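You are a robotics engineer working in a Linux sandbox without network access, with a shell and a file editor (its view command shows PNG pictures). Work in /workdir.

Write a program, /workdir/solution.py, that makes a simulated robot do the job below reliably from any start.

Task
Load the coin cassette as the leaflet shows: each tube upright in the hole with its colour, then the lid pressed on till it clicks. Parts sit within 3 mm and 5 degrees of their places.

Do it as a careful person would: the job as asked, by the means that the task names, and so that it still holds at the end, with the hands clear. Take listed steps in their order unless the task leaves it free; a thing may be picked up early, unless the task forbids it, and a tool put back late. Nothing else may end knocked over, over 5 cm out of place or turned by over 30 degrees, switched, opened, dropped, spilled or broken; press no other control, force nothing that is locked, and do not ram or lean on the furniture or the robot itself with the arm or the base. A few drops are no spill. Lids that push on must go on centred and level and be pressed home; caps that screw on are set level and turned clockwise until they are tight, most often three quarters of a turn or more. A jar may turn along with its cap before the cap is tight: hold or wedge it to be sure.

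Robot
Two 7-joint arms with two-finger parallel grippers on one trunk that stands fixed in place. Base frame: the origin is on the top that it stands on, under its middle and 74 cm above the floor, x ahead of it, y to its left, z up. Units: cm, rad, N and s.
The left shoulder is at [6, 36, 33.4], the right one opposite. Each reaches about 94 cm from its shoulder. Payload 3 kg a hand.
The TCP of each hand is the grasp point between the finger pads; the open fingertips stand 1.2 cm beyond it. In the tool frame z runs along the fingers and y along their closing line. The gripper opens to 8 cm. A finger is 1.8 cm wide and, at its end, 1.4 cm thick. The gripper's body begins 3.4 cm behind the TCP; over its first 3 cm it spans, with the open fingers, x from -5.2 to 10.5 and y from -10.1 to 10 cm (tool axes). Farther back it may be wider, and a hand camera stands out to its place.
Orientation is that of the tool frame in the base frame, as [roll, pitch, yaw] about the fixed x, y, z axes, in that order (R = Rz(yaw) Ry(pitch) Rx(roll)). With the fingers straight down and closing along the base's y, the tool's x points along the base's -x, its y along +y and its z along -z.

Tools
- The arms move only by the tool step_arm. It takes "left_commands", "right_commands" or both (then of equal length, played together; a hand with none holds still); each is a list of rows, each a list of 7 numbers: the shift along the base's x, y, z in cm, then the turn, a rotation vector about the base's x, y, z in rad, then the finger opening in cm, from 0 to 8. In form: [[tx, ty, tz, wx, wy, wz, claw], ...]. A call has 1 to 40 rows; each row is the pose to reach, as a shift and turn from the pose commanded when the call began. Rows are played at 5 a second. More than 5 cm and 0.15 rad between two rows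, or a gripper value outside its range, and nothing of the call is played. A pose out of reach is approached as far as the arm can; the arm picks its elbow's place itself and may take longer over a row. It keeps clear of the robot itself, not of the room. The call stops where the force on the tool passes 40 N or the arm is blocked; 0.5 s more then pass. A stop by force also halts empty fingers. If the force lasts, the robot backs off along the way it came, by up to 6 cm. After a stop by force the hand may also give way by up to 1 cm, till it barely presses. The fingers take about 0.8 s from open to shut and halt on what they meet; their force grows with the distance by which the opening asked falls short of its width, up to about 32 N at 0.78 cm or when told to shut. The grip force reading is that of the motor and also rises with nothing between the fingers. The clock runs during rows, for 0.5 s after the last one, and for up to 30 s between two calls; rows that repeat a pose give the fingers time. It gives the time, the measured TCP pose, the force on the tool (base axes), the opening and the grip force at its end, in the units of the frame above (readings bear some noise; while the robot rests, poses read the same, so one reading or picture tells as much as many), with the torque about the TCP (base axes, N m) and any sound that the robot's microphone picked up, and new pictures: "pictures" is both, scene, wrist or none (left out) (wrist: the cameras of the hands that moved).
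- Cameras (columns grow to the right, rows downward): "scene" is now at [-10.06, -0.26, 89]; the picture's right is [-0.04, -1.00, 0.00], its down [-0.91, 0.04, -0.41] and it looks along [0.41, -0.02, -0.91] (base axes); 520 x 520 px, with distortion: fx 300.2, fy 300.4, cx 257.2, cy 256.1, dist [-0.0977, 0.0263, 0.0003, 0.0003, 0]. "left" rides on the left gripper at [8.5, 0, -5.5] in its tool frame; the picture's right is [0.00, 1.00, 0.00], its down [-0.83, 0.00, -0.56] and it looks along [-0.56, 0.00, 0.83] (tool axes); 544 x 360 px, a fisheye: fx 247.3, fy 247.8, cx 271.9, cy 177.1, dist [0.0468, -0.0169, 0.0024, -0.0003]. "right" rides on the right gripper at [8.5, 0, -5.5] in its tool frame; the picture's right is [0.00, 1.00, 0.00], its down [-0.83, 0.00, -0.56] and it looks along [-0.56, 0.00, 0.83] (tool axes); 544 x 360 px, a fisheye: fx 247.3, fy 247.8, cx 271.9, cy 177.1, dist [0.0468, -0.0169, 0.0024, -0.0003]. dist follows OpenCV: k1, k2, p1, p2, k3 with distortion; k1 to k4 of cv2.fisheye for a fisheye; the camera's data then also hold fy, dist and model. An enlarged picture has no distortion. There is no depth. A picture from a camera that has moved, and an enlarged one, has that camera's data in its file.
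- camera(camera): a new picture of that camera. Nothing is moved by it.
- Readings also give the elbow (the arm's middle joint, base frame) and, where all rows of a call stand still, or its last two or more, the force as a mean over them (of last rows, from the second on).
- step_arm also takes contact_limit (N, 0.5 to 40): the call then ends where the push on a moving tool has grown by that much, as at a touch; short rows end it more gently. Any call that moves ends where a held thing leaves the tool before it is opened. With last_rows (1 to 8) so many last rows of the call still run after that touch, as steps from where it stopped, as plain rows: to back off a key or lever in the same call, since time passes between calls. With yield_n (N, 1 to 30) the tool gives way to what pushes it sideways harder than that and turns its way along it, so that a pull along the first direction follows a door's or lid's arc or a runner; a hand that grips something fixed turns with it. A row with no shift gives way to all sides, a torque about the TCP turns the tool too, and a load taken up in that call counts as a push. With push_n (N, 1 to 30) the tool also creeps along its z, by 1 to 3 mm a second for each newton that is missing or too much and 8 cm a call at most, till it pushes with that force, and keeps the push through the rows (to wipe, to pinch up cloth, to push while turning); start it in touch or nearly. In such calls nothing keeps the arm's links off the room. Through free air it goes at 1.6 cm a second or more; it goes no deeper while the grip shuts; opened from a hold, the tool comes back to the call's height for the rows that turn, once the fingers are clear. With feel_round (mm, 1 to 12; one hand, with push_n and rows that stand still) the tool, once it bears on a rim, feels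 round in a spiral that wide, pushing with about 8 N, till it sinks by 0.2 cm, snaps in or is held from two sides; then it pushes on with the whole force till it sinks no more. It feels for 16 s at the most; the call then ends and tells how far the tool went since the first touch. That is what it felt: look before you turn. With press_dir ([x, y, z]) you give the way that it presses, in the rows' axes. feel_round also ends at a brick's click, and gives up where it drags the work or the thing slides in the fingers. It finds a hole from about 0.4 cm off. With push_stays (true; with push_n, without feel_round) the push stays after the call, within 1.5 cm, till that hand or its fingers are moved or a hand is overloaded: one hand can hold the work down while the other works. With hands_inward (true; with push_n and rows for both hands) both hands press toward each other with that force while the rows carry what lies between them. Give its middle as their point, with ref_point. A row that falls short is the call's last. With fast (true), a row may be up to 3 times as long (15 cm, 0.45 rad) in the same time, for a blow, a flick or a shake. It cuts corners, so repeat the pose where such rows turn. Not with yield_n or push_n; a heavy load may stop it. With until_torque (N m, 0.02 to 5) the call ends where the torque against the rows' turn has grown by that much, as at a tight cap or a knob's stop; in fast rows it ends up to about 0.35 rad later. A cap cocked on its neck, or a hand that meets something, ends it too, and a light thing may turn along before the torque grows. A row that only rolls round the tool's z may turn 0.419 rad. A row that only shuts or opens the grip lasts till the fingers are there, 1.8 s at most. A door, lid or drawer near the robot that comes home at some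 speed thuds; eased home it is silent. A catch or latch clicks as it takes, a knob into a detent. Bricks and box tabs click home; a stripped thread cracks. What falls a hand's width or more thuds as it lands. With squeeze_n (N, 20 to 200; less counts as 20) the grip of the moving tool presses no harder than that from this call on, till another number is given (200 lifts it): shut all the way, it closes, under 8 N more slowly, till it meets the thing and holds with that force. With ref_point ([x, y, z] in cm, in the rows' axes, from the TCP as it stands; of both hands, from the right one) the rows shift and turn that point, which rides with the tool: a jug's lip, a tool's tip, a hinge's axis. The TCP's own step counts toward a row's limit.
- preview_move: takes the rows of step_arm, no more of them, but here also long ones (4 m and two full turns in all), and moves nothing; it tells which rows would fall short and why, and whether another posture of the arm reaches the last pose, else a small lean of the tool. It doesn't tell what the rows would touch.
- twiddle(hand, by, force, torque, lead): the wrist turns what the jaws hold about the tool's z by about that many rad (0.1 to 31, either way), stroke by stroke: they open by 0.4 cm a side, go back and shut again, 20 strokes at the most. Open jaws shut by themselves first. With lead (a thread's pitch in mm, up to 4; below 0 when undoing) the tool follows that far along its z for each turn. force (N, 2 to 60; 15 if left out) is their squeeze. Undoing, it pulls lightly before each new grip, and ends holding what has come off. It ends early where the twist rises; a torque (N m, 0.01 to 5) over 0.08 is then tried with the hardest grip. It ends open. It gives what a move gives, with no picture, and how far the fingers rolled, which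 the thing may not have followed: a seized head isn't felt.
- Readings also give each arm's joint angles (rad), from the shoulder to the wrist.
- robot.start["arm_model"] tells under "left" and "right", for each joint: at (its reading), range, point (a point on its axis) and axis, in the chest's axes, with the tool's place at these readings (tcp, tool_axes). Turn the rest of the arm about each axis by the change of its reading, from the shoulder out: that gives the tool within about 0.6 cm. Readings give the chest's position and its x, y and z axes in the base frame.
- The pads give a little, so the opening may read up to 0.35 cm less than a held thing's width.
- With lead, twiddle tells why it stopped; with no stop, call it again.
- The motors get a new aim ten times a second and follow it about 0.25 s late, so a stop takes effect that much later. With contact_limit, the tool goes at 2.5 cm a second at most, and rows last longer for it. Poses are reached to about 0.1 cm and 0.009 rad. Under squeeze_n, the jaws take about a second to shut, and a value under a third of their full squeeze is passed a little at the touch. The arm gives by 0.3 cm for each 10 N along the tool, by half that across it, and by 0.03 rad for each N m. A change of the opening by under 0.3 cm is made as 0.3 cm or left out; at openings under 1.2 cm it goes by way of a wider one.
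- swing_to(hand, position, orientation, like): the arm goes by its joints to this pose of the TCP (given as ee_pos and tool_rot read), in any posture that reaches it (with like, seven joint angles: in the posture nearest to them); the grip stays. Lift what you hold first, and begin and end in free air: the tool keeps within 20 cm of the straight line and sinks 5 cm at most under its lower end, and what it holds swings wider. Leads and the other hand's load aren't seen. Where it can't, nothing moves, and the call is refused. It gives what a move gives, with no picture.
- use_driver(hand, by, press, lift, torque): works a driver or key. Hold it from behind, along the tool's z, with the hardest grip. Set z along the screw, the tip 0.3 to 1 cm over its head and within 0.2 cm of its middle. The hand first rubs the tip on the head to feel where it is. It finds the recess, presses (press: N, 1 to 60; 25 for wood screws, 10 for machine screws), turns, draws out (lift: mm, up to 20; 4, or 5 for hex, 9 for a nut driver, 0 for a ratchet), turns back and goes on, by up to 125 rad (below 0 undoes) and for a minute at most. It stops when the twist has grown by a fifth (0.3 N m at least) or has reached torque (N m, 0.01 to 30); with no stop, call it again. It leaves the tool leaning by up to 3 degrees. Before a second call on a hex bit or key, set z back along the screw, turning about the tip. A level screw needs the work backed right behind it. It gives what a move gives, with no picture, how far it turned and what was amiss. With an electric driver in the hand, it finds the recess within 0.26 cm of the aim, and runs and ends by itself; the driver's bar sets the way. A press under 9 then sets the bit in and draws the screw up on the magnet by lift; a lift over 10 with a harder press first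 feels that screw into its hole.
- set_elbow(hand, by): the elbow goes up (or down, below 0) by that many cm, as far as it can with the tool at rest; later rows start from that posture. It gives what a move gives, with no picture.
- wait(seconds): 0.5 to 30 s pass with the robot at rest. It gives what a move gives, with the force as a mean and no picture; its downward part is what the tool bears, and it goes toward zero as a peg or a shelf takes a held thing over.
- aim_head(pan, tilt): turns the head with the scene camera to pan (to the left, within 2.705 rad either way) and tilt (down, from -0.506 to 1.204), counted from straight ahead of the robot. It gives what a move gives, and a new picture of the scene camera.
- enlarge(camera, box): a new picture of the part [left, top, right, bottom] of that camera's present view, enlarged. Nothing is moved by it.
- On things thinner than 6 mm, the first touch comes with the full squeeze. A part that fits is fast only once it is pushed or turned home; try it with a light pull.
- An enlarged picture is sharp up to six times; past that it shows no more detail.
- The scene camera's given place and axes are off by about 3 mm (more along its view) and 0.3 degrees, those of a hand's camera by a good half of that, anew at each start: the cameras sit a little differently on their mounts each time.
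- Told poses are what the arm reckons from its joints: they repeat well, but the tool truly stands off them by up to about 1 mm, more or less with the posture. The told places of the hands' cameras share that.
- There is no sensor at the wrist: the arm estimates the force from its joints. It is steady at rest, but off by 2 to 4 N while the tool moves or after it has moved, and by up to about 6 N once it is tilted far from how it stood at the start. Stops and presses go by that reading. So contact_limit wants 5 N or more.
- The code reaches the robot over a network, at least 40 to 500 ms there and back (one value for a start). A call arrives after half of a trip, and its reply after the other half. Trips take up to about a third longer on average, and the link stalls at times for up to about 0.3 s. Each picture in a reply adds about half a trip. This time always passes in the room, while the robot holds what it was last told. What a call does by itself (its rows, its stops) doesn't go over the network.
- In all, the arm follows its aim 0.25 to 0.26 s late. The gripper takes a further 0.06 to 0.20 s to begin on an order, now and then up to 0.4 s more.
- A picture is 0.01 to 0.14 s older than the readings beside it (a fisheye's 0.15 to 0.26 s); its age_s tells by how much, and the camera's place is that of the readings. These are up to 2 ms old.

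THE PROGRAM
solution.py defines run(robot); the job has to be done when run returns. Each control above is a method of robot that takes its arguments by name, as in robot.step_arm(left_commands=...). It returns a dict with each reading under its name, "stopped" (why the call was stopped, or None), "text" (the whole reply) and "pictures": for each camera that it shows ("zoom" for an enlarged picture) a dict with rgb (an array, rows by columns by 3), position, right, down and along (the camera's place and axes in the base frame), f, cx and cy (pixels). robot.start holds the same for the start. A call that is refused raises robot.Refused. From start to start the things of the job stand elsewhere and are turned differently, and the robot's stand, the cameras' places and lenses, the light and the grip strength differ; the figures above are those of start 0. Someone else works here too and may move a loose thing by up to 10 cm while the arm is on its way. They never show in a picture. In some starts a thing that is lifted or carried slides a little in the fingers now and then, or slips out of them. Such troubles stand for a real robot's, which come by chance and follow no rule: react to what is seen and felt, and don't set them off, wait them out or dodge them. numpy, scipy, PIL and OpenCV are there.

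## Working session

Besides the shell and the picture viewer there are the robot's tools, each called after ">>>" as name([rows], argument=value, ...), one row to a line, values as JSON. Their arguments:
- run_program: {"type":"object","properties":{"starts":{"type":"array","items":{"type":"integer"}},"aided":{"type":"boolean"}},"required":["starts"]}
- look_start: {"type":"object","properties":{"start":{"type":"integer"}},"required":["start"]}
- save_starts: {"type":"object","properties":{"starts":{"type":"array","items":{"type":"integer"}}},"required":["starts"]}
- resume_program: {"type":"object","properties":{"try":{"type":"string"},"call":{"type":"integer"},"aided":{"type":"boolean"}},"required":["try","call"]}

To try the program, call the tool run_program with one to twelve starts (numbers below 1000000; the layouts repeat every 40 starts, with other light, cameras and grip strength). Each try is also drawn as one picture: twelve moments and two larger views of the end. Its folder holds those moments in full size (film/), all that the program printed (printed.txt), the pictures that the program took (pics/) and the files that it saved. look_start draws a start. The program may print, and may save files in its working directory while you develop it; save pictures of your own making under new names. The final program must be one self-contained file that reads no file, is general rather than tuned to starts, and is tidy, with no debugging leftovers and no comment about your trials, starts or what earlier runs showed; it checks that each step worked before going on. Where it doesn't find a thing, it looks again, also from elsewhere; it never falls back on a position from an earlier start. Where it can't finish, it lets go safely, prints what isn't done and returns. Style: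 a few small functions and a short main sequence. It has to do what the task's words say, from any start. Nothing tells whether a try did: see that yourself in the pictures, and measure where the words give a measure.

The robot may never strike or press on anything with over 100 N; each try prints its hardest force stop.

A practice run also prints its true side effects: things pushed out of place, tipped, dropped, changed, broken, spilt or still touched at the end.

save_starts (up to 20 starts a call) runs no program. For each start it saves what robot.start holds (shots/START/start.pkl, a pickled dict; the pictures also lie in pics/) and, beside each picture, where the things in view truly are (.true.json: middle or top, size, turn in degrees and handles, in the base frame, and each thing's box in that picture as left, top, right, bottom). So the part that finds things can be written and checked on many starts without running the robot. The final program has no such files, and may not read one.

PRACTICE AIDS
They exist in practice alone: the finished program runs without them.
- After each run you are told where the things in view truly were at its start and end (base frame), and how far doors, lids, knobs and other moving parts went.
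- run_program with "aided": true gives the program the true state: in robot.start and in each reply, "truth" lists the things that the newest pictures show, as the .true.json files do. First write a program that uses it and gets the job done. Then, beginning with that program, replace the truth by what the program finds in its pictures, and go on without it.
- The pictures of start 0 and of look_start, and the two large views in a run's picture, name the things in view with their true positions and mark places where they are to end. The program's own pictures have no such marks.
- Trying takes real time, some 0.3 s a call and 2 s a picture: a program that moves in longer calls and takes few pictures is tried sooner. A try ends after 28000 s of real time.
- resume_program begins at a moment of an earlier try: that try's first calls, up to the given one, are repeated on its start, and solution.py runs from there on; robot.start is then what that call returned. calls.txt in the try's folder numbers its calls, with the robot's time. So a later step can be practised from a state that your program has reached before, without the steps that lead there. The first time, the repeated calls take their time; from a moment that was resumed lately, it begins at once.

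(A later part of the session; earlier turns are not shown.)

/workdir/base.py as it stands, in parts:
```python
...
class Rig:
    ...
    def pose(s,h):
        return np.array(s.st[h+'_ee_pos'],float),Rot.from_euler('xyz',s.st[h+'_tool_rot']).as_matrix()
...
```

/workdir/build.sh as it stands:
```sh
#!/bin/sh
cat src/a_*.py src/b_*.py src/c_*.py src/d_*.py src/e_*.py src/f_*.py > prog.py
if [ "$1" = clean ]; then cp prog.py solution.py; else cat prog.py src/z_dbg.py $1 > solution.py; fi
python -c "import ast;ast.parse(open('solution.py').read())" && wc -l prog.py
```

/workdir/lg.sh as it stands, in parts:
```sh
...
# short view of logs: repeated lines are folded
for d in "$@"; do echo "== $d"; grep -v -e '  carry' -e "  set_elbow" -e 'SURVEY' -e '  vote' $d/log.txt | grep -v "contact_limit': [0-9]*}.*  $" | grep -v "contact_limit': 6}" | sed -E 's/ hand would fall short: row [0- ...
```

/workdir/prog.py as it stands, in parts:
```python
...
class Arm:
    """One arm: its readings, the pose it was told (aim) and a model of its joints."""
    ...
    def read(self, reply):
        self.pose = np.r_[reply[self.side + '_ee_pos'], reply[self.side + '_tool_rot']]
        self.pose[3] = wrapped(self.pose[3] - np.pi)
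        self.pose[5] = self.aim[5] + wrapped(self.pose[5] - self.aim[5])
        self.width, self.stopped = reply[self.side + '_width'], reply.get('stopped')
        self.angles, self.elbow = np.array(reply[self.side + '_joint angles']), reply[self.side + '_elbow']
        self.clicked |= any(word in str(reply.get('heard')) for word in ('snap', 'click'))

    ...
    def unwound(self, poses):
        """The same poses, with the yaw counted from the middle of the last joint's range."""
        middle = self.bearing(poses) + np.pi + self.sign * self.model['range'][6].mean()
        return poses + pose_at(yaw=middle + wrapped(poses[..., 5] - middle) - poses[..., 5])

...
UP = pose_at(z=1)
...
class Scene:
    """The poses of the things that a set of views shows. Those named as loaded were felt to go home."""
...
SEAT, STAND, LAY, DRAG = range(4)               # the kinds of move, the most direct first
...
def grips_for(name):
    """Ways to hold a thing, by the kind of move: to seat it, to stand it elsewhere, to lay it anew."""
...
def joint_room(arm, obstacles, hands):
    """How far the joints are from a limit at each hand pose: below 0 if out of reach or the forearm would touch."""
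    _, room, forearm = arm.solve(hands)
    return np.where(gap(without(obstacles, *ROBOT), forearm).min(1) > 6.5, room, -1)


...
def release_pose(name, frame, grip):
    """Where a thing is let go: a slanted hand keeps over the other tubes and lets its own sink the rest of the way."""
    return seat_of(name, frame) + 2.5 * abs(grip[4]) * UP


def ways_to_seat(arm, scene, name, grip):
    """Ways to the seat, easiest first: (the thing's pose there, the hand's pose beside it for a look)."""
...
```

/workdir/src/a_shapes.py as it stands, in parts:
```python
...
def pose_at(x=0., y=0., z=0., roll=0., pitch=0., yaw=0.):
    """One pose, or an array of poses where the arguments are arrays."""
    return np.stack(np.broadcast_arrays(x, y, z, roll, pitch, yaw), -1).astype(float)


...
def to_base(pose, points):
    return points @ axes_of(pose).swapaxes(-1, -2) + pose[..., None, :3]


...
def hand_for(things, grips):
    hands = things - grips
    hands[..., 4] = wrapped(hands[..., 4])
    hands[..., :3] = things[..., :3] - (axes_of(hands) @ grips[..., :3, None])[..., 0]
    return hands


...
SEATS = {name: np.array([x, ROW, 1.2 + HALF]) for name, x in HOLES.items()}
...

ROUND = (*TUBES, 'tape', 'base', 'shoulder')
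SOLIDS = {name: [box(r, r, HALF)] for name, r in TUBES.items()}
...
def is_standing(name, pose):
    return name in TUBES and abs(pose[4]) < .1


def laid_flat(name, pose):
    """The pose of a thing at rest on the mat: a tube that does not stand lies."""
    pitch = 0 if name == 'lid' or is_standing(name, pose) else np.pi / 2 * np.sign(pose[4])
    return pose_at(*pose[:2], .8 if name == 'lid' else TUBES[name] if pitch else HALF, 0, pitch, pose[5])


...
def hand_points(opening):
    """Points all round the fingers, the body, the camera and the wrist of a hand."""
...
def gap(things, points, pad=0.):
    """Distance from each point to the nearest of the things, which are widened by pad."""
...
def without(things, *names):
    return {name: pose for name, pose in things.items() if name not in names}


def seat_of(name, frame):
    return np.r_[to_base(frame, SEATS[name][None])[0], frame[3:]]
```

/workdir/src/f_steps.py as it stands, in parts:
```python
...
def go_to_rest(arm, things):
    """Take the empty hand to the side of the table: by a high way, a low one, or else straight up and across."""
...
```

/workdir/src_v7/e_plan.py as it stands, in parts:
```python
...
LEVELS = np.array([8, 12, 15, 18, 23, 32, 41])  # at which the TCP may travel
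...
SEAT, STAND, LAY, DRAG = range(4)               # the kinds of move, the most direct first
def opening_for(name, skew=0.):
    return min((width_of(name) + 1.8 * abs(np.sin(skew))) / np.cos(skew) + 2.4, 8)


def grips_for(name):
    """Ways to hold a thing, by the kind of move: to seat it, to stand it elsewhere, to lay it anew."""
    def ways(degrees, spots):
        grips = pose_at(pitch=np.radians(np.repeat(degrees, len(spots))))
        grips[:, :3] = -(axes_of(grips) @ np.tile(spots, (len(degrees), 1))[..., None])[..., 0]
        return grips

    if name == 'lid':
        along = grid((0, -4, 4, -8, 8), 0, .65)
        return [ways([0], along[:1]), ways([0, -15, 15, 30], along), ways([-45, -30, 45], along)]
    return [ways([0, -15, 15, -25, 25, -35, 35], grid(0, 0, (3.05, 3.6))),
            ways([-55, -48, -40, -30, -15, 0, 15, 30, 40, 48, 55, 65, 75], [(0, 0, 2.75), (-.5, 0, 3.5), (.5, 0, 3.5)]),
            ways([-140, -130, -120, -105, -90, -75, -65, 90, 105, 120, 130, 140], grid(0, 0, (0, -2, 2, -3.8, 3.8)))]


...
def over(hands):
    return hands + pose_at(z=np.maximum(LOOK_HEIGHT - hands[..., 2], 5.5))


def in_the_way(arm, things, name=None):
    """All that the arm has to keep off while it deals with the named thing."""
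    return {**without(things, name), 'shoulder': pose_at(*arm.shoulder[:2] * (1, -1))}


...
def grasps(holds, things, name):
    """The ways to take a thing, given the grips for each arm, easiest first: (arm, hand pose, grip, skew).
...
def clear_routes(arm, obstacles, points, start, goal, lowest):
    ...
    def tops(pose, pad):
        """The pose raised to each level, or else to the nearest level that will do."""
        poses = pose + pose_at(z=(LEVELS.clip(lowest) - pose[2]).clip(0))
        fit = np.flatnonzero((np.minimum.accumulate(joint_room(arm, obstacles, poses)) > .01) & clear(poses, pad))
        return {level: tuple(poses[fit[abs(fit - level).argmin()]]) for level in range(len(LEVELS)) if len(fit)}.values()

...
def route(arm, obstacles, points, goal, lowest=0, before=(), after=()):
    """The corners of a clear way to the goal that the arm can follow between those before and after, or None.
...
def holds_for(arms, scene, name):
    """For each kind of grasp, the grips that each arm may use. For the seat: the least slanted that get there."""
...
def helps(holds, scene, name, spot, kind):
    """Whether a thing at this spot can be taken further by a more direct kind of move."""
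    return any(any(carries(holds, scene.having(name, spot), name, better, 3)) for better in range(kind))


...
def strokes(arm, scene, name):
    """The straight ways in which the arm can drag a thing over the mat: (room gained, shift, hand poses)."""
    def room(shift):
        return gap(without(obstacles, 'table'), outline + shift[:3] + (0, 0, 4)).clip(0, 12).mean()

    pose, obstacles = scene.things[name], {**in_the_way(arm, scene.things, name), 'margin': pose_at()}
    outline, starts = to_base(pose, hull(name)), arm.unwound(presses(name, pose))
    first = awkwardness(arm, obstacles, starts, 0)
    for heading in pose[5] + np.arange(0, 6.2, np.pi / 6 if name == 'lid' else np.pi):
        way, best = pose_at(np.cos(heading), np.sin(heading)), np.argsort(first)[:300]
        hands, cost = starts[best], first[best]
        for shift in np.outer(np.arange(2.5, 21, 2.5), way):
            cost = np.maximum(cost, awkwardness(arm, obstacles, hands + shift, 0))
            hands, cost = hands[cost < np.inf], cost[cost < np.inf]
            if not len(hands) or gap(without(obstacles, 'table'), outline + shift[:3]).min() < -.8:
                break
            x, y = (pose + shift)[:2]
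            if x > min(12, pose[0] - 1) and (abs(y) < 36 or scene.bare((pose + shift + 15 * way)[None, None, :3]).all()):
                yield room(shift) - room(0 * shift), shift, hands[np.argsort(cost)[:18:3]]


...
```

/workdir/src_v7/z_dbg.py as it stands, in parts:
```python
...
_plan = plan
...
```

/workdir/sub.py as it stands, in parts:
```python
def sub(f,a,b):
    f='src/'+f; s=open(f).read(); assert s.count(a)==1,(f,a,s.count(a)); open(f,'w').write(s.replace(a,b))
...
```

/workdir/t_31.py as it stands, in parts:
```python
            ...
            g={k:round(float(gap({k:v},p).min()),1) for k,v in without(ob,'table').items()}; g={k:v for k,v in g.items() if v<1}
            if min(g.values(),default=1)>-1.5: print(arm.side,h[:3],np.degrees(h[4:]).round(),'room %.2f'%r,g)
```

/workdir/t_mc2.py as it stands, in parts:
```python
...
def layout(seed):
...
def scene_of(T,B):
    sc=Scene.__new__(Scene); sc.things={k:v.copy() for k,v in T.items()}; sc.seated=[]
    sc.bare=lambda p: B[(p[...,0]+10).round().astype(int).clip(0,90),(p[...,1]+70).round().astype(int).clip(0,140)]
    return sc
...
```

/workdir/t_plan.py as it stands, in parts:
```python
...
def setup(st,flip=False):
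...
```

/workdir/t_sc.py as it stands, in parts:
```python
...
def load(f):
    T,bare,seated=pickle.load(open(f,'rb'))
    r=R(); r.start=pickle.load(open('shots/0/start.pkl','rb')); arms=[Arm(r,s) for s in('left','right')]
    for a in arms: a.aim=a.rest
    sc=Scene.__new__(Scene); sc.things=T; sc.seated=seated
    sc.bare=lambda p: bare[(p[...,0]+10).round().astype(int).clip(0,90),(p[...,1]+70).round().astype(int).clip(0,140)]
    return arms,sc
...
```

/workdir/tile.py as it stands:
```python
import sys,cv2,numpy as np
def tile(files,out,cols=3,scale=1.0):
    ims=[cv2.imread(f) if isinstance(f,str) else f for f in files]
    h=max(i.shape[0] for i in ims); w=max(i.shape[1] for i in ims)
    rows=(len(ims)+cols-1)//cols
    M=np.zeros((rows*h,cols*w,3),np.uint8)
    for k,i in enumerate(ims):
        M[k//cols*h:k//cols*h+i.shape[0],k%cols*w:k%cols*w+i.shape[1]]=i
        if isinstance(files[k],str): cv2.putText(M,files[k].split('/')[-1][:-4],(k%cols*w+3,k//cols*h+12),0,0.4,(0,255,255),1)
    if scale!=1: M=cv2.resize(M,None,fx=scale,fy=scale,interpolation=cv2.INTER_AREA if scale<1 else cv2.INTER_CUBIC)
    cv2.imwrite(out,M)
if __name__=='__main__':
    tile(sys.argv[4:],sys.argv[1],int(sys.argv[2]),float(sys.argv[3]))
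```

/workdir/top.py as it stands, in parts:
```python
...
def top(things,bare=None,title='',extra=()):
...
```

View /workdir/v/a.png

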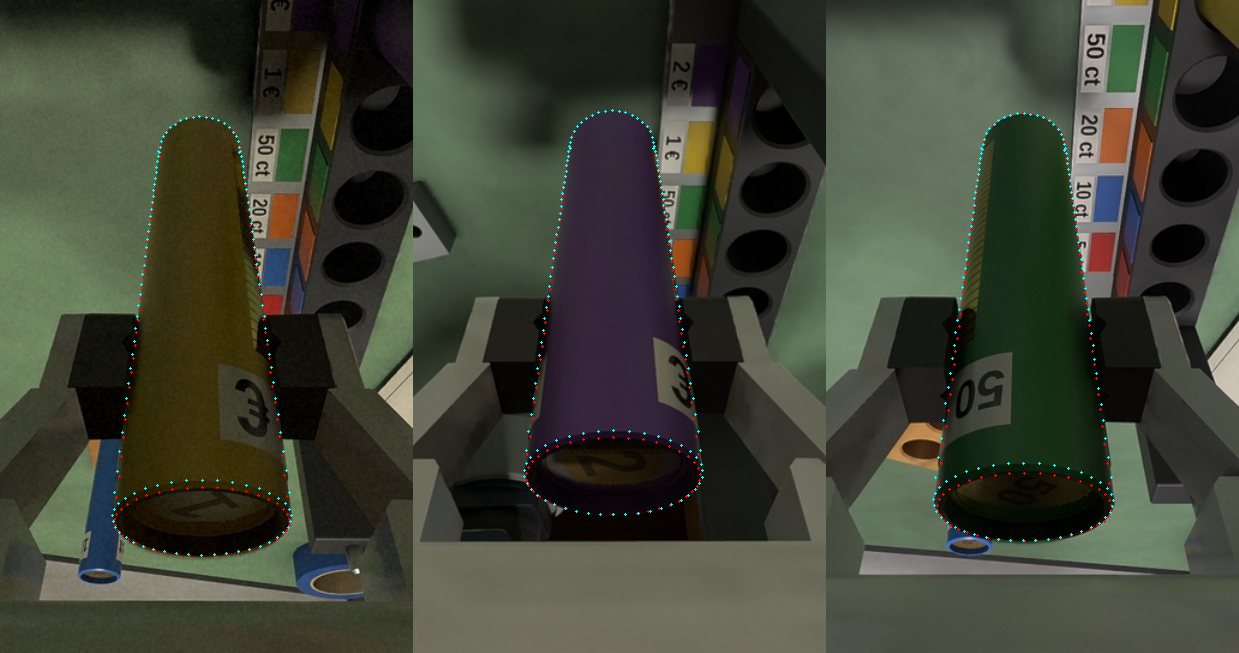

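```bash
cd /workdir; export OMP_NUM_THREADS=1; cat mcA?.txt | wc -l; grep -h '\*\*' mcA?.txt | cut -c1-20; cat mcview.py top.py | head -40; (timeout 500 python t_mc2.py 40 lid & timeout 500 python t_mc2.py 74 purple; wait)
```

```text
120
40: pLz15 yLz15 gRz2
60: pRz15(g-48 [ 28 
74: pRDRAG([ 15 -45]
from t_mc import *
import top as TP
from tile import tile
ims=[]
for seed in map(int,sys.argv[1:]):
    st,arms,sc,n=sample(seed); p=sc.things[n]; im=TP.top(sc.things,None,'',[to_base(p,hull(n))]); im=cv2.copyMakeBorder(im,100,100,100,100,cv2.BORDER_CONSTANT,value=(255,255,255))
    u,v=int((70-p[1])*4)+100,int((80-p[0])*4)+100; im=im[v-100:v+100,u-100:u+100].copy(); cv2.putText(im,str(seed),(4,16),0,.6,(0,0,200)); cv2.rectangle(im,(0,0),(199,199),0); ims.append(im)
tile(ims,'v/a.png',8)
import sys,pickle
from tile import tile
exec(open('prog.py').read())
COL=dict(purple=(200,0,150),yellow=(0,220,220),green=(0,160,0),orange=(0,130,255),blue=(255,80,0),red=(0,0,255))
def top(things,bare=None,title='',extra=()):
    S=4; im=np.full((90*S,140*S,3),255,np.uint8)
    if bare is not None: im[cv2.resize(np.uint8(bare[::-1,::-1]),(140*S,90*S),interpolation=0)>0]=(215,240,215)
    def px(p): return np.int32(np.c_[(70-p[:,1])*S,(80-p[:,0])*S])
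    for n,p in things.items():
        k=n.split()[0]
        if k in('table',): continue
        for lo,hi in SOLIDS[k]:
            pts=np.vstack([circle(0,0,z,hi[0])[:,:3] for z in(lo[2],hi[2])]) if k in ROUND else grid(*zip(lo,hi))
            cv2.polylines(im,[cv2.convexHull(px(to_base(p,pts)))],True,COL.get(n,(60,60,60)),1)
        if k in TUBES: cv2.circle(im,tuple(map(int,px(to_base(p,np.array([[0,0,HALF]])))[0])),4,COL[n],-1)
        if k=='frame': cv2.circle(im,tuple(map(int,px(seat_of('purple',p)[None])[0])),3,COL['purple'],1)
    for e in extra:
        for u in px(e): cv2.circle(im,tuple(map(int,u)),1,(0,0,0),-1)
    cv2.putText(im,title,(4,16),0,.6,(0,0,0)); cv2.rectangle(im,(0,0),(140*S-1,90*S-1),0); return im
if __name__=='__main__':
    C=pickle.load(open('scenes.pkl','rb'))
    tile([top(*C[int(s)],s) for s in sys.argv[1:]],'v/a.png',3)
74: pRDRAG([ 15 -45]>[ 21 -34]) **purple FAIL [ 21.6 -34.6   4.2]  30s
40: lRDRAG([  1 -21]>[  2 -16]) lRDRAG([  3 -16]>[  3 -11]) lLz18(g0 [  4 -12]) lLz19  184s
```

```bash
cd /workdir && cat > mcview2.py <<'EOF'
from t_mc2 import *
import top as TP
from tile import tile
tile([TP.top(*layout(int(s)),s) for s in sys.argv[1:]],'v/a.png',3)
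EOF
python mcview2.py 40 60 74
```

```text
(no output)
```

View /workdir/v/a.png

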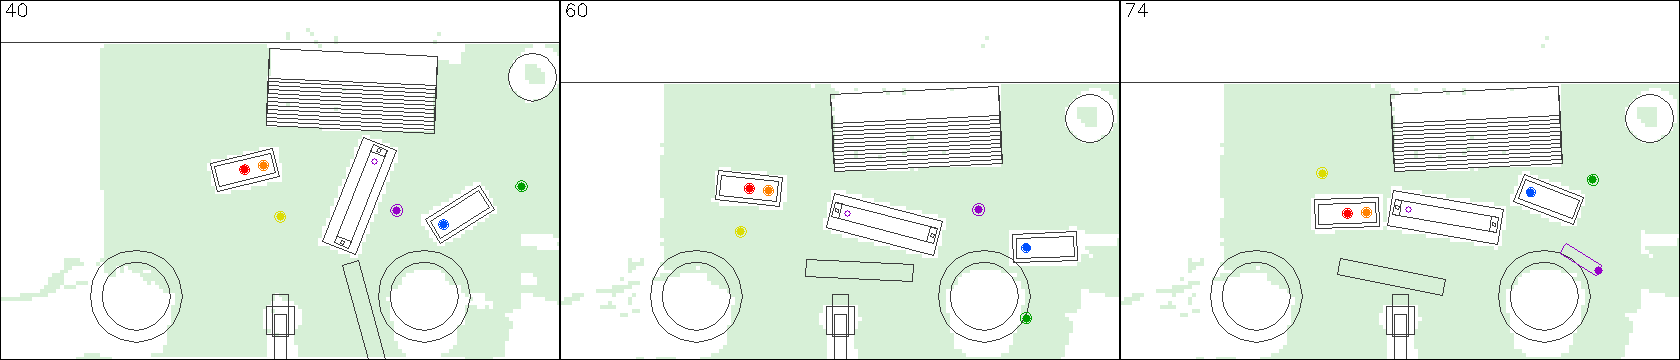

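```bash
cd /workdir && cat > e.py <<'EOF'
from sub import *
sub('e_plan.py',"if x > min(12, pose[0] - 1) and","if x > min(4, pose[0] - 1) and")
EOF
python e.py; ./build.sh; export OMP_NUM_THREADS=1; timeout 500 python t_mc2.py 74 purple; cat > t_74.py <<'EOF'
from t_mc2 import *
arms,_=setup(0); sc=scene_of(*layout(int(sys.argv[1]))); n=sys.argv[2]
for m in list(SEATS)[:list(SEATS).index(n)]: sc.things[m]=seat_of(m,sc.things['frame']); sc.seated.append(m)
H=holds_for(arms,sc,n); print(sc.things[n])
for k in range(3):
    G=grasps(H[k],sc.things,n); print(k,len(G))
    for arm,hand,grip,skew in G[:6]: print(k,arm.side,hand[:3],np.degrees(hand[4:]).round(),skew,[bool(route(arm,in_the_way(arm,sc.things),hand_points(opening_for(n,skew)),l,lo,(),[hand])) for l,lo in ((over(hand),18),(over(hand),0),(hand+5.5*UP,0))])
if not is_standing(n,sc.things[n]):
  for arm in arms:
    for gain,shift,hands in strokes(arm,sc,n): print(arm.side,' stroke',round(gain,2),shift[:2],len(hands),helps(H,sc,n,laid_flat(n,sc.things[n]+shift),DRAG))
EOF
timeout 300 python t_74.py 74 purple;  timeout 300 python t_74.py 60 green
```

```text
1246 prog.py
74: pRDRAG([ 15 -45]>[ 21 -34]) **purple FAIL [ 21.6 -34.6   4.2]  28s
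[ 15.  -45.3   1.5   0.    1.6   4.2]
0 0
1 2
1 right [ 13.2 -48.2   2. ] [-50.  75.] 0.3 [False, False, False]
1 right [ 13.2 -48.2   1.8] [-50.  75.] 0.3 [False, False, False]
2 0
right  stroke 0.75 [-1.3 -2.1] 6 False
right  stroke -0.33 [1.3 2.1] 6 False
right  stroke -0.26 [2.6 4.2] 6 False
right  stroke 0.82 [ 6.6 10.6] 1 False
[  0.5 -46.5   5.2   0.    0.    0. ]
0 0
1 48
1 right [  0.5 -46.5   8. ] [-75.  73.] 0 [False, False, False]
1 right [  0.5 -46.5   8. ] [-75.  53.] 0 [False, False, False]
1 right [  0.5 -46.5   8. ] [-75.  63.] 0 [False, False, False]
1 right [  0.5 -46.5   8. ] [-65.  53.] 0 [False, False, False]
1 right [  0.5 -46.5   8. ] [-65.  73.] 0 [False, False, False]
1 right [  0.5 -46.5   8. ] [-65.  63.] 0 [False, False, False]
2 6
2 right [  0.5 -46.5   9.1] [ 65. 240.] 0 [False, True, True]
2 right [  0.5 -46.5   9.1] [ 65. 250.] 0 [False, True, True]
2 right [  0.5 -46.5   9.1] [ 65. 230.] 0 [False, True, True]
2 right [  0.5 -46.5   9.1] [ 65. 260.] 0 [False, True, True]
2 right [  0.5 -46.5   9. ] [ 65. 270.] 0 [False, True, True]
2 right [  0.5 -46.5   9.1] [ 65. 220.] 0 [False, False, False]
```

```bash
cd /workdir && cat > e.py <<'EOF'
from sub import *
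sub('e_plan.py','''        """The pose raised to each level, or else to the nearest level that will do."""
        poses = pose + pose_at(z=(LEVELS.clip(lowest) - pose[2]).clip(0))
''','''        """The pose raised to each level from the lowest on, or else to the nearest level that will do."""
        poses = pose + pose_at(z=(LEVELS - pose[2]).clip(0))
''')
sub('e_plan.py',"return {level: tuple(poses[fit[abs(fit - level).argmin()]]) for level in range(len(LEVELS)) if len(fit)}.values()",
"return [tuple(poses[fit[abs(fit - level).argmin()]]) for level in np.flatnonzero(LEVELS >= lowest) if len(fit)]")
EOF
python e.py; ./build.sh; export OMP_NUM_THREADS=1; (timeout 500 python t_mc2.py 60 green; timeout 400 python t_plan.py 0 1 2 3 4 5 6 7 8 9 10 11 12) > /tmp/p0.txt & timeout 560 python t_plan.py 13 14 15 16 17 18 19 20 21 22 23 24 25 26 27 28 29 > /tmp/p1.txt; wait; cat /tmp/p0.txt /tmp/p1.txt | cut -c1-160
```

```text
1246 prog.py
60: lLz18(g15 [12 -5]) gRz23(g-55 [  0 -47]) gRz15  88s
0: pRz15 yRz15 gRz15(g75 [ 12 -25]) gRz15 oLz15 bLz15 rLz15 lLz19  6s
1: pRz15 yLz15 gRz22 oRz15 bLz18 rRz15 lRz8(g30 [ 16 -21]) lRz19  13s
2: pRz15 yRz15 gRz18 oRz18 bLz15 rRz15 lLz19  4s
3: pRz15(g55 [ 23 -37]) pRz15 yRz15 gRz14(g40 [ 29 -49]) gRz15 oRz15 bLz15 rRz15 lLz18(g0 [ 21 -20]) lLz19  11s
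4: pRz15 yLz12(g90 [51 13]) yLz14(g75 [54 39]) yLz15 gRz15 oLz15 bRz15(g-48 [ 31 -36]) bRz15 rLz15 lLz19  32s
5: pLz15 yRz16t gLz15 oRz16t bRz23(g65 [ 22 -34]) bRz23 rRz15 lLz18(g15 [ 10 -13]) lLz19  58s
6: pRz14(g65 [ 22 -36]) pRz15 yRz15 gRz14(g75 [ 17 -45]) gRz15 oRz15 bRz15 rRz15 lLz19  8s
7: pRz15(g-48 [ 19 -32]) pRz15 yLz15 gRz16t oLz15 bLz23 rLz15 lRz8(g0 [24 12]) lLz19  19s
8: pRz15(g75 [ 21 -31]) pRz18 yLz15 gRz18(g-40 [ 29 -49]) gRz15 oLz15 bLz15 rLz15 lLz18(g30 [  8 -16]) lLz19  24s
9: pRz14(g-48 [ 18 -28]) pRz18 yLz14(g55 [25 31]) yLz22 gLz15 oRz15 bRz15 rRz15 lRz19  17s
10: pLz15 yRz18 gLz15 oRz15 bLz15 rRz16t lLDRAG([15 -3]>[11  3]) lRz15(g30 [12  3]) lLz19  25s
11: pLz15 yRz15 gRz15 oRz15 bLz15 rRz15 lLz19  3s
12: pRz15 yLz14(g55 [19 24]) yLz15 gRz15 oLz18 bLz15 rLz22 lRz19  34s
13: pRz8(g-90 [ 44 -30]) pRz14(g75 [ 48 -45]) pRz15 yRz15 gRz14(g75 [ 10 -24]) gRz15 oRz15 bLz15 rRz15 lLz19  13s
14: pLz41(g75 [ 26 -21]) pRz15 yLz18 gLz15 oRz15 bRz15 rRz15 lRz18(g15 [15 16]) lLz19  9s
15: pRz15 yRz15 gRz14(g40 [ 26 -51]) gRz15 oRz15 bRz15(g-55 [ 21 -31]) bRz15 rRz15 lLz19  8s
16: pRz14(g-40 [ 12 -50]) pRz18 yRz15 gLz15 oLz18 bRz15(g-55 [ 22 -34]) bRz18 rLz15 lRz12(g30 [16  1]) lRz19  11s
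17: pRz15 yLz14(g65 [23 29]) yRz15 gRz14(g-55 [ 17 -29]) gRz15 oRz15 bLz15 rRz15 lLz19  9s
18: pLz15 yRz15 gRz15 oRz15 bRz15(g-55 [ 29 -32]) bRz18 rRz15 lLz12(g30 [14 -4]) lRz19  9s
19: pLz15 yRz15 gRz14(g-55 [ 15 -27]) gRz15 oRz15 bLz18 rRz16t lLDRAG([16 -9]>[10  0]) lRz18(g-15 [11  0]) lLz19  29s
20: pRz15(g65 [ 26 -34]) pRz18 yRz15 gRz23 oLz15 bLz15 rLz15 lLz19  18s
21: pRz23 yRz15 gRz15 oLz15 bLz15 rLz15 lLz19  11s
22: pRz23 yLz15(g48 [28 48]) yLz18 gLz15 oLz15 bLz15 rLz22 lRz8(g15 [13 18]) lRz19  23s
23: pRz18(g48 [ 24 -35]) pLz15 yLz15 gRz15(g-55 [ 19 -39]) gRz15 oRz15 bLz15 rRz15 lLz19  33s
24: pRz18 yRz12(g105 [ 8 12]) yRz14(g75 [39 21]) yLz15 gRz15 oRz15 bLz15 rRz15 lLz19  17s
25: pRz23 yLz14(g75 [18 27]) yRz15 gRz14(g-40 [ 29 -43]) gRz15 oRz15 bLz15 rRz15 lRz18(g30 [ 21 -22]) lLz19  18s
26: pLz15 yRz15 gRz23 oLz15 bLz15 rLz15 lRz8(g30 [ 22 -28]) lRz19  16s
27: pLz15 yRz15 gRz15(g75 [ 20 -45]) gRz18 oLz15 bRz16t rLz15 lLz19  8s
28: pRz15 yLz15 gRz15 oLz15 bLz18 rLz15 lLz19  5s
29: pRz23(g65 [ 12 -22]) pRz18 yRz15 gRz18 oLz15 bRz15(g75 [ 18 -35]) bRz18 rLz15 lLz19  33s
```

```bash
cd /workdir; export OMP_NUM_THREADS=1; python - <<'EOF'
from t_mc2 import *
pickle.dump([layout(s) for s in range(600)],open('layouts.pkl','wb'))
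EOF
cat > mcsim.py <<'EOF'

import os
def run(robot):
    arms = [Arm(robot, side) for side in ('left', 'right')]
    for arm in arms: go_to_rest(arm, {})
    L = _pk.load(open('/workdir/layouts.pkl', 'rb')); out = open('/workdir/mcsim.txt', 'a')
    while _t.time() - _T0 < 2100:
        todo = open('/workdir/mctodo.txt').read().split('\n')
        if not todo[0]: break
        open('/workdir/mctodo.txt', 'w').write('\n'.join(todo[1:]))
        seed, *only = todo[0].split(); T, B = L[int(seed)]
        sc = Scene.__new__(Scene); sc.things = dict(T); sc.seated = []; s = f'{seed}: '; t0 = _t.time()
        sc.bare = lambda p: B[(p[...,0]+10).round().astype(int).clip(0,90),(p[...,1]+70).round().astype(int).clip(0,140)]
        for n in SEATS:
            seat_ = seat_of(n, T['frame'])
            hard = any(min(np.hypot(*p[:2]) + 4, np.hypot(p[0] - 6, abs(p[1]) - 36)) < 24 for p in (sc.things[n], seat_)) or n == 'lid' and seat_[0] < 30
            for it in range(6 if (n in only if only else hard) else 0):
                try: m = _plan(arms, sc, n)
                except Retry: s += f'**{n} FAIL {sc.things[n][[0, 1, 5]]} seat {seat_[[0, 1, 5]]} '; break
                s += f"{m.name[0]}{m.arm.side[0].upper()}{'SULD'[m.kind]} "
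                sc.things[m.name] = m.end
                if m.kind == SEAT: break
                if it == 5: s += f'**{n} LOOP '
            sc.things[n] = seat_; sc.seated.append(n)
        print(s, f'{_t.time() - t0:.0f}s', file=out, flush=True)
EOF
seq 120 400 > mctodo.txt; rm -f mcsim.txt; ./build.sh mcsim.py
```

```text
1246 prog.py
```

>>> run_program(starts=[0,1])

```text
start 0: the program ran to its end; ended at 1384 s after 3286 calls; force stops 0; side effects: none; picture: runs/049_start0/film.png
truly, at the start (base frame, cm): cassette frame middle [40.1, -1.0, 6.4], turned -79.0 degrees; two euro tube middle [46.9, -29.9, 5.3], turned 19.0 degrees; one euro tube middle [22.0, 12.2, 5.3], turned 63.0 degrees; fifty cent tube middle [12.0, -25.4, 5.3], turned 38.0 degrees; twenty cent tube middle [42.7, 23.2, 6.0], turned -66.0 degrees; ten cent tube middle [24.5, -24.4, 6.0], turned -101.0 degrees; five cent tube middle [43.0, 28.0, 6.0], turned -77.0 degrees; cassette lid middle [18.9, -6.2, 0.8], turned -123.0 degrees; masking tape middle [65.8, -48.0, 1.3], turned -90.0 degrees; tube stand middle [43.0, 28.0, 1.4], turned -94.0 degrees; leaflet middle [58.9, -3.5, 13.3], turned -91.0 degrees; oil can middle [66.8, -72.0, 9.3], turned -70.0 degrees
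truly, at the end (base frame, cm): cassette frame middle [40.1, -1.0, 6.4], turned -79.0 degrees; two euro tube middle [46.9, -29.9, 5.3], turned 19.0 degrees; one euro tube middle [22.0, 12.2, 5.3], turned 63.0 degrees; fifty cent tube middle [12.0, -25.4, 5.3], turned 38.0 degrees; twenty cent tube middle [42.7, 23.2, 6.0], turned -66.0 degrees; ten cent tube middle [24.5, -24.4, 6.0], turned -101.0 degrees; five cent tube middle [43.0, 28.0, 6.0], turned -77.0 degrees; cassette lid middle [18.9, -6.2, 0.8], turned -123.0 degrees

start 1: the program ran to its end; ended at 1418 s after 3519 calls; force stops 0; side effects: none; picture: runs/049_start1/film.png
truly, at the start (base frame, cm): cassette frame middle [39.9, -8.9, 6.4], turned -102.0 degrees; two euro tube middle [47.8, -27.9, 5.3], turned -10.0 degrees; one euro tube middle [34.2, 9.3, 5.3], turned 70.0 degrees; fifty cent tube middle [41.7, -43.2, 5.3], turned -6.0 degrees; twenty cent tube middle [23.7, 0.0, 6.0], turned -45.0 degrees; ten cent tube middle [30.9, -33.4, 6.0], turned -101.0 degrees; five cent tube middle [22.3, 4.6, 6.0], turned -56.0 degrees; cassette lid middle [16.4, -20.8, 0.8], turned -169.0 degrees; leaflet middle [61.8, -12.3, 13.3], turned -88.0 degrees; tube stand middle [30.7, -38.1, 1.4], turned -92.0 degrees
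truly, at the end (base frame, cm): cassette frame middle [39.9, -8.9, 6.4], turned -102.0 degrees; two euro tube middle [47.8, -27.9, 5.3], turned -10.0 degrees; one euro tube middle [34.2, 9.3, 5.3], turned 70.0 degrees; fifty cent tube middle [41.7, -43.2, 5.3], turned -6.0 degrees; twenty cent tube middle [23.7, 0.0, 6.0], turned -45.0 degrees; ten cent tube middle [30.9, -33.4, 6.0], turned -101.0 degrees; five cent tube middle [22.3, 4.6, 6.0], turned -56.0 degrees; cassette lid middle [16.4, -20.8, 0.8], turned -169.0 degrees
```

```bash
cd /workdir; wc -l mcsim.txt; grep '\*\*' mcsim.txt | cut -c1-260; echo; grep 'D ' mcsim.txt | grep -v '\*\*' | cut -c1-100
```

```text
188 mcsim.txt
180: bRU bRS **red FAIL [30.45 14.79  0.  ] seat [ 20.66 -24.25  -1.86] lLS  35s
183: gRU gLS bRS **red FAIL [31.15 17.17  0.  ] seat [ 26.88 -31.94  -1.74] lRU lLS  35s
188: **green FAIL [ 16.89 -42.46   4.35] seat [32.86 12.99 -1.21] lRS  17s
202: yLS oLS bRU bLS **red FAIL [29.95  4.41  0.  ] seat [ 21.02 -27.98  -1.8 ] lLU lLS  109s
238: yLU yLS **green FAIL [ 12.39 -19.64   0.  ] seat [20.13 -2.05 -1.89] oRS bRU bRS lRU lRS  41s
244: pRU pRS **green FAIL [ 14.96 -27.81   2.31] seat [ 36.12 -19.53  -1.35] lLS  105s
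295: pRU pLS yRU yLS gRU gRS oLS bRS **red FAIL [20.32  6.13  0.  ] seat [ 21.53 -27.87  -1.74] lRU lLS  180s

163: yRS gRD gRU gRS oLU oLS rLU rLS  31s
185: yLU yLS lLD lRU lLS  33s
206: lLD lLS  25s
208: pRD pRU pLS lLU lLS  25s
219: yRS bRU bRS rRS lRD lLS  56s
223: pLL pLU pLS yRS gRU gRS lLD lRU lLS  60s
224: pRD pLU pRS yRS gLS  38s
269: yRU yLS lLD lLS  60s
273: gLS bRU bRS lLD lLS  28s
284: oLS bRU bLS rLS lLD lRU lLS  45s
307: gRU gRS lLD lLS  21s
```

```bash
cd /workdir && export OMP_NUM_THREADS=1; python mcview2.py 180 183 202 295 188 238 244; cat > t_seat.py <<'EOF'
from t_mc2 import *
for seed in map(int,sys.argv[2:]):
    arms,_=setup(0); sc=scene_of(*layout(seed)); n=sys.argv[1]
    for m in list(SEATS)[:list(SEATS).index(n)]: sc.things[m]=seat_of(m,sc.things['frame']); sc.seated.append(m)
    print(seed,[(a.side[0],int(round(np.degrees(g[4]))),len(w)) for a in arms for g in grips_for(n)[0] if (w:=ways_to_seat(a,sc,n,g))])
EOF
timeout 200 python t_seat.py red 180 183 202 295; for s in 188 238 244; do timeout 150 python t_74.py $s green | head -14; done
```

```text
180 [('l', 0, 2), ('l', 0, 2)]
183 [('l', 0, 2), ('l', 0, 2)]
202 [('l', 0, 2), ('l', 0, 2)]
295 [('l', 0, 2), ('l', 0, 2)]
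[ 16.9 -42.5   1.4   0.    1.6   4.3]
0 0
1 0
2 0
right  stroke 0.24 [2.7 7. ] 6 False
right  stroke 0.24 [3.6 9.3] 5 False
right  stroke -0.01 [ 4.5 11.7] 2 False
right  stroke -0.57 [ 5.4 14. ] 1 False
right  stroke -1.62 [ 6.3 16.3] 1 False
[ 12.4 -19.6   5.2   0.    0.    0. ]
0 0
1 0
2 0
[ 15.  -27.8   1.4   0.    1.6   2.3]
0 0
1 0
2 0
left  stroke 0.03 [-1.7  1.8] 6 False
left  stroke 0.42 [-3.4  3.7] 6 False
left  stroke 1.11 [-5.1  5.5] 6 False
left  stroke 1.97 [-6.7  7.4] 5 True
left  stroke 3.06 [-8.4  9.2] 4 True
left  stroke 4.23 [-10.1  11.1] 3 True
left  stroke 0.29 [ 1.7 -1.8] 6 False
left  stroke 0.96 [ 3.4 -3.7] 6 False
left  stroke 1.74 [ 5.1 -5.5] 6 False
left  stroke 2.16 [ 6.7 -7.4] 4 False
```

View /workdir/v/a.png

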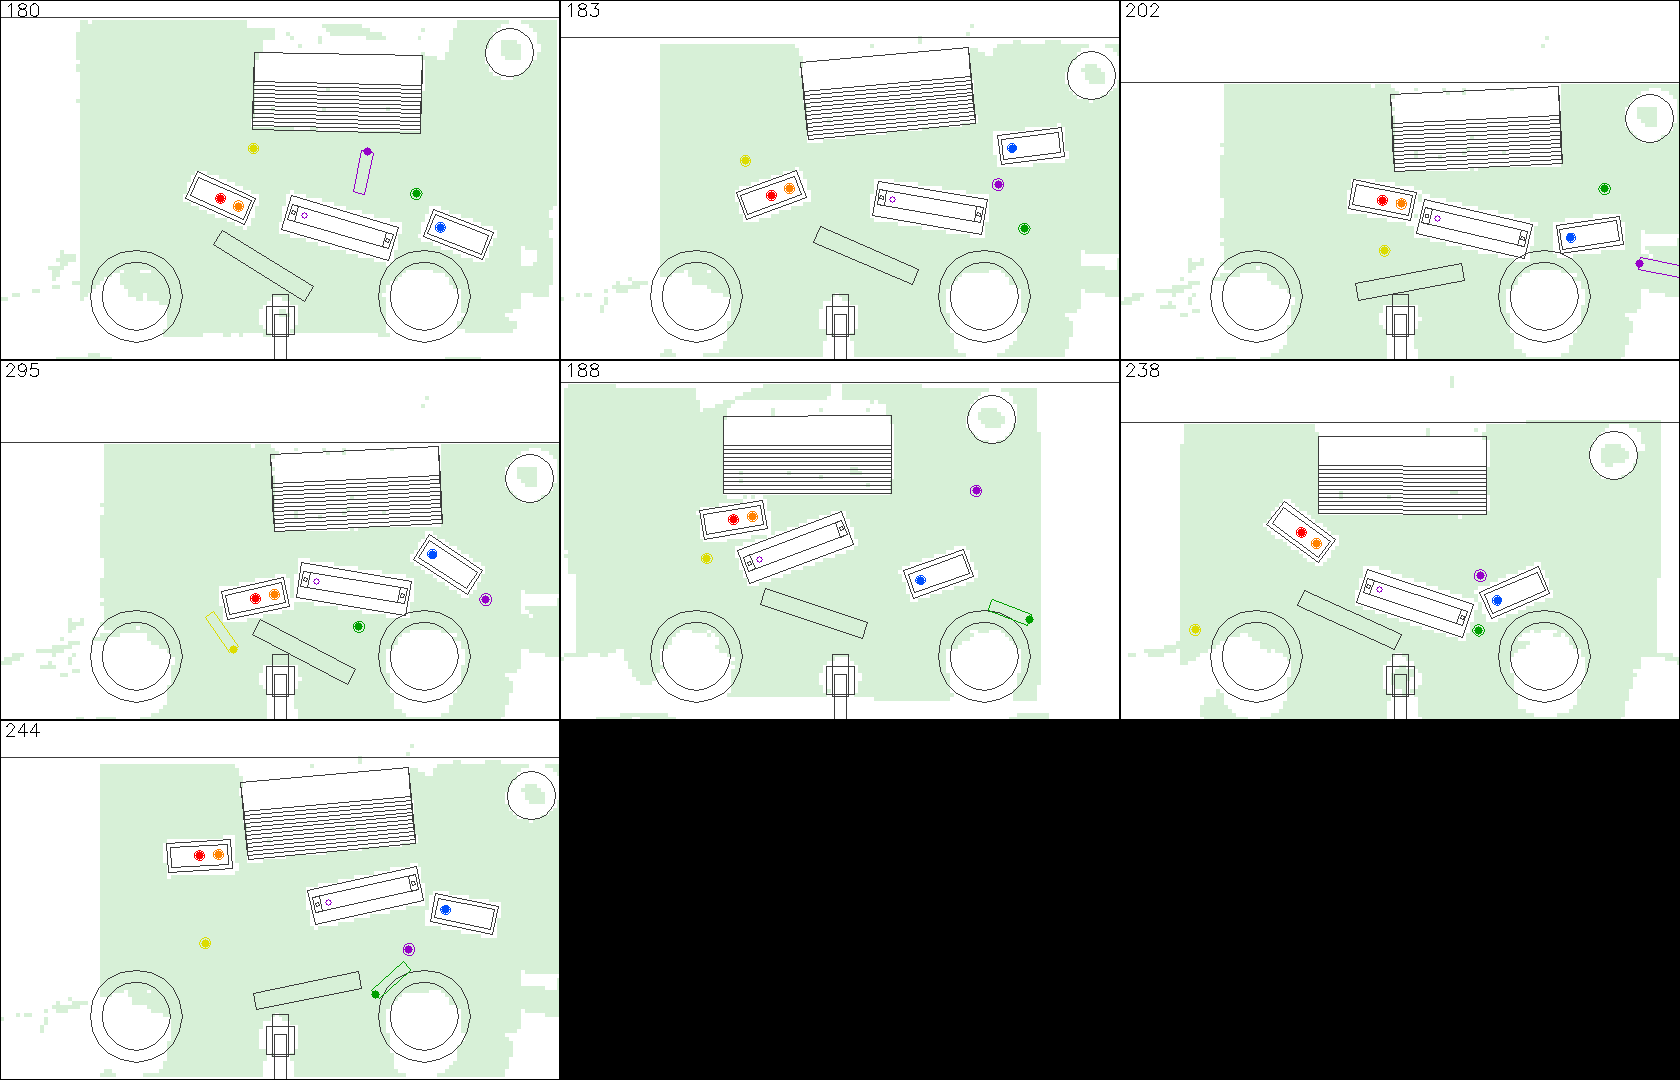

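```bash
cd /workdir && export OMP_NUM_THREADS=1; cat > t_seat2.py <<'EOF'
from t_mc2 import *
for seed in map(int,sys.argv[2:]):
    arms,_=setup(0); sc=scene_of(*layout(seed)); n=sys.argv[1]
    for m in list(SEATS)[:list(SEATS).index(n)]: sc.things[m]=seat_of(m,sc.things['frame']); sc.seated.append(m)
    for a in arms:
        ob=in_the_way(a,sc.things,n)
        for g in grips_for(n)[0][1::2]:
            for t in (0,np.pi):
                h=hand_for(a.unwound(release_pose(n,sc.things['frame'],g)+pose_at(yaw=t)),g); r=joint_room(a,without(ob,'shoulder'),h[None])[0]
                p=to_base(h,hand_points(opening_for(n))); G={k:round(float(gap({k:v},p,.4).min()),1) for k,v in ob.items()}
                if r>-.5: print(seed,a.side,np.degrees(h[4:]).round(),'room %.2f'%r,{k:v for k,v in G.items() if v<.3})
EOF
timeout 200 python t_seat2.py red 180 183
```

```text
180 left [   0. -106.] room -0.02 {'shoulder': -0.0}
180 left [ 0. 74.] room 1.09 {'shoulder': -0.0}
180 left [  15. -106.] room 0.10 {'base 2': -3.4, 'shoulder': -4.4}
180 left [15. 74.] room 0.93 {'green': -0.1}
180 left [ -15. -106.] room -0.36 {'base 2': -0.7, 'shoulder': -0.7}
180 left [-15.  74.] room 0.93 {'base 2': -3.4, 'shoulder': -4.4}
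180 left [  25. -106.] room 0.14 {'base 2': -5.5, 'shoulder': -6.6}
180 left [25. 74.] room 0.47 {'frame': 0.2, 'orange': -0.2, 'green': -1.1}
180 left [-25.  74.] room 0.76 {'base 2': -5.5, 'shoulder': -6.6}
180 left [  35. -106.] room 0.15 {'base 2': -6.0, 'shoulder': -7.0}
180 left [35. 74.] room -0.09 {'frame': 0.2, 'orange': -0.8, 'green': -1.0}
180 left [-35.  74.] room 0.55 {'base 2': -6.0, 'shoulder': -7.0}
180 right [  0. 254.] room -0.35 {}
180 right [  0. 434.] room -0.35 {}
180 right [ 15. 254.] room -0.45 {'base 2': -3.4}
180 right [ 15. 434.] room -0.19 {'green': -0.1}
180 right [-15. 254.] room -0.19 {'base 2': -0.7}
180 right [ 25. 434.] room -0.08 {'frame': 0.2, 'orange': -0.2, 'green': -1.1}
180 right [-25. 254.] room -0.08 {'base 2': -0.1, 'frame': 0.2}
180 right [ 35. 434.] room 0.03 {'frame': 0.2, 'orange': -0.8, 'green': -1.0}
180 right [-35. 254.] room 0.03 {'frame': 0.2, 'orange': 0.0}
183 left [   0. -100.] room 0.04 {'base 2': -0.7, 'shoulder': -1.7}
183 left [ 0. 80.] room 0.72 {'base 2': -0.7, 'shoulder': -1.7}
183 left [  15. -100.] room 0.11 {'base 2': -2.0, 'shoulder': -2.7}
183 left [15. 80.] room 0.94 {'green': -0.1, 'shoulder': 0.1}
183 left [ -15. -100.] room -0.18 {'shoulder': 0.1}
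183 left [-15.  80.] room 0.39 {'base 2': -2.0, 'shoulder': -2.7}
183 left [  25. -100.] room 0.01 {'base 2': -2.2, 'shoulder': -2.9}
183 left [25. 80.] room 0.78 {'frame': 0.2, 'orange': -0.2, 'green': -1.1}
183 left [-25.  80.] room 0.01 {'base 2': -2.2, 'shoulder': -2.9}
183 left [35. 80.] room 0.22 {'frame': 0.2, 'orange': -0.8, 'green': -1.0}
183 right [  0. 260.] room -0.27 {'base 2': -0.7}
183 right [ 0. 80.] room -0.27 {'base 2': -0.7}
183 right [ 15. 260.] room -0.26 {'base 2': -2.0}
183 right [15. 80.] room -0.37 {'green': -0.1}
183 right [-15. 260.] room -0.17 {}
183 right [-15.  80.] room -0.26 {'base 2': -2.0}
183 right [ 25. 260.] room -0.23 {'base 2': -2.2}
183 right [-25. 260.] room -0.09 {'frame': 0.2}
183 right [-25.  80.] room -0.23 {'base 2': -2.2}
183 right [ 35. 260.] room -0.20 {'base 2': -2.2}
183 right [-35. 260.] room -0.01 {'frame': 0.2, 'orange': 0.0}
183 right [-35.  80.] room -0.20 {'base 2': -2.2}
```

```bash
cd /workdir && cat > e.py <<'EOF'
from sub import *
sub('e_plan.py',"ways([0, -15, 15, -25, 25, -35, 35], grid","ways([0, -15, 15, 10, -25, 25, -35, 35, -39], grid")
EOF
python e.py; sed -i 's/    arms = \[Arm(robot, side)/    robot = _spy(robot); arms = [Arm(robot, side)/; s/seed, \*only = todo\[0\].split();/seed, *only = todo[0].split(); _log("SEED", seed);/' mcsim.py; printf '180 red\n183 red\n202 red\n295 red\n244 green\n' > mctodo.txt; mv mcsim.txt mcsim1.txt; ./build.sh mcsim.py; export OMP_NUM_THREADS=1; timeout 200 python t_seat.py red 180 183 202 295
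```

```text
1246 prog.py
180 [('l', 0, 2), ('l', 0, 2), ('l', 10, 1), ('l', 10, 1)]
183 [('l', 0, 2), ('l', 0, 2), ('l', 10, 2), ('l', 10, 2)]
202 [('l', 0, 2), ('l', 0, 2)]
295 [('l', 0, 2), ('l', 0, 2)]
```

>>> resume_program(try="044_start31", call=407)

```text
start 31: the program ran to its end; ended at 1009 s after 201 calls; force stops 0; side effects: none; picture: runs/050_start31/film.png
truly, at the start (base frame, cm): cassette frame middle [30.0, -12.6, 6.4], turned -84.0 degrees; two euro tube middle [16.5, -29.7, 5.3], turned 136.0 degrees; one euro tube middle [21.5, 29.8, 1.3], turned -18.0 degrees; twenty cent tube middle [18.4, 9.5, 6.0], turned -80.0 degrees; ten cent tube middle [27.8, -38.2, 6.0], turned -119.0 degrees; five cent tube middle [19.9, 14.1, 6.0], turned -91.0 degrees; cassette lid middle [3.6, -14.6, 0.8], turned -27.0 degrees; leaflet middle [53.0, -15.5, 13.3], turned -92.0 degrees; masking tape middle [55.8, -63.0, 1.3], turned -90.0 degrees; tube stand middle [19.9, 14.1, 1.4], turned -108.0 degrees
truly, at the end (base frame, cm): cassette frame middle [30.0, -12.6, 6.4], turned -84.0 degrees; two euro tube middle [29.4, -3.1, 6.5], turned -16.0 degrees; one euro tube middle [29.7, -6.9, 6.5], turned -125.0 degrees; fifty cent tube middle [30.1, -10.6, 6.5], turned -103.0 degrees; twenty cent tube middle [30.6, -14.4, 6.5], turned 121.0 degrees; ten cent tube middle [31.0, -18.2, 6.5], turned -72.0 degrees; five cent tube middle [31.4, -22.0, 6.5], turned -16.0 degrees; cassette lid middle [3.6, -14.6, 0.8], turned -27.0 degrees
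```

```bash
cd /workdir && cat mcsim.txt; sed 's/^\[[^]]*\] *//; s/hand would fall short//; s/the arm would meet//; s/ and 0\..*//' runs/050_start31/log.txt | awk '/SEED/{n=0} {if (n++<7) print}' | cut -c1-110
```

```text
180: **red FAIL [30.45 14.79  0.  ] seat [ 20.66 -24.25  -1.86]  33s
183: **red FAIL [31.15 17.17  0.  ] seat [ 26.88 -31.94  -1.74]  22s
202: **red FAIL [29.95  4.41  0.  ] seat [ 21.02 -27.98  -1.8 ]  23s
295: **red FAIL [20.32  6.13  0.  ] seat [ 21.53 -27.87  -1.74]  26s
244: **green FAIL [ 14.96 -27.81   2.31] seat [ 36.12 -19.53  -1.35]  80s
SEED 180
preview left : row 5, 6 (row 5:  the other arm; short by 2.2 cm
preview left : row 5, 6 (row 5:  the other arm; short by 2.2 cm
preview left : row 4, 5 (row 4:  the other arm; short by 2.2 cm
preview left : row 5, 6 (row 5:  the other arm; short by 2.2 cm
preview left : row 5, 6 (row 5:  the other arm; short by 3.1 cm
preview left : row 5, 6 (row 5:  the other arm; short by 3.1 cm
SEED 183
preview left : row 5 (row 5:  the other arm; short by 4.7 cm
preview left : row 5 (row 5:  the other arm; short by 4.7 cm
preview left : row 5 (row 5:  the other arm; short by 4.7 cm
preview left : row 5 (row 5:  the other arm; short by 4.8 cm
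preview left : row 5 (row 5:  the other arm; short by 5.8 cm
preview left : row 5 (row 5:  the other arm; short by 4.6 cm
SEED 202
preview left : row 4, 5 (row 4:  the other arm; short by 5.5 cm
preview left : row 5, 6 (row 5:  the other arm; short by 6.4 cm
preview left : row 3, 5, 6 (row 3:  the other arm; short by 1.2 cm
preview left : row 3, 5, 6 (row 3:  the other arm; short by 1.2 cm
preview left : row 2, 3, 4, 5 (row 2:  the other arm; short by 1.1 cm
preview left : row 3, 4, 5, 6 (row 3:  the other arm; short by 1.0 cm
SEED 295
preview left : row 4, 5 (row 4:  the other arm; short by 3.8 cm
preview left : row 5, 6 (row 5:  the other arm; short by 2.4 cm
preview left : row 5, 6 (row 5:  the other arm; short by 2.6 cm
preview left : row 5, 6 (row 5:  the other arm; short by 2.4 cm
preview left : row 4, 5 (row 4:  the other arm; short by 10.7 cm
preview left : row 5, 6 (row 5:  the other arm; short by 10.7 cm
SEED 244
preview left : row 3, 4, 5 (row 3:  the robot's body; short by 13.3 cm
preview left : row 3, 4, 5 (row 3:  the robot's body; short by 8.8 cm
preview left : row 3, 4, 5 (row 3:  the robot's body; short by 8.0 cm
preview left : row 3, 4, 5 (row 3:  the robot's body; short by 9.3 cm
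preview left : row 3, 4, 5 (row 3:  the robot's body; short by 5.0 cm
preview left : row 3, 4, 5 (row 3:  the robot's body; short by 3.5 cm
```

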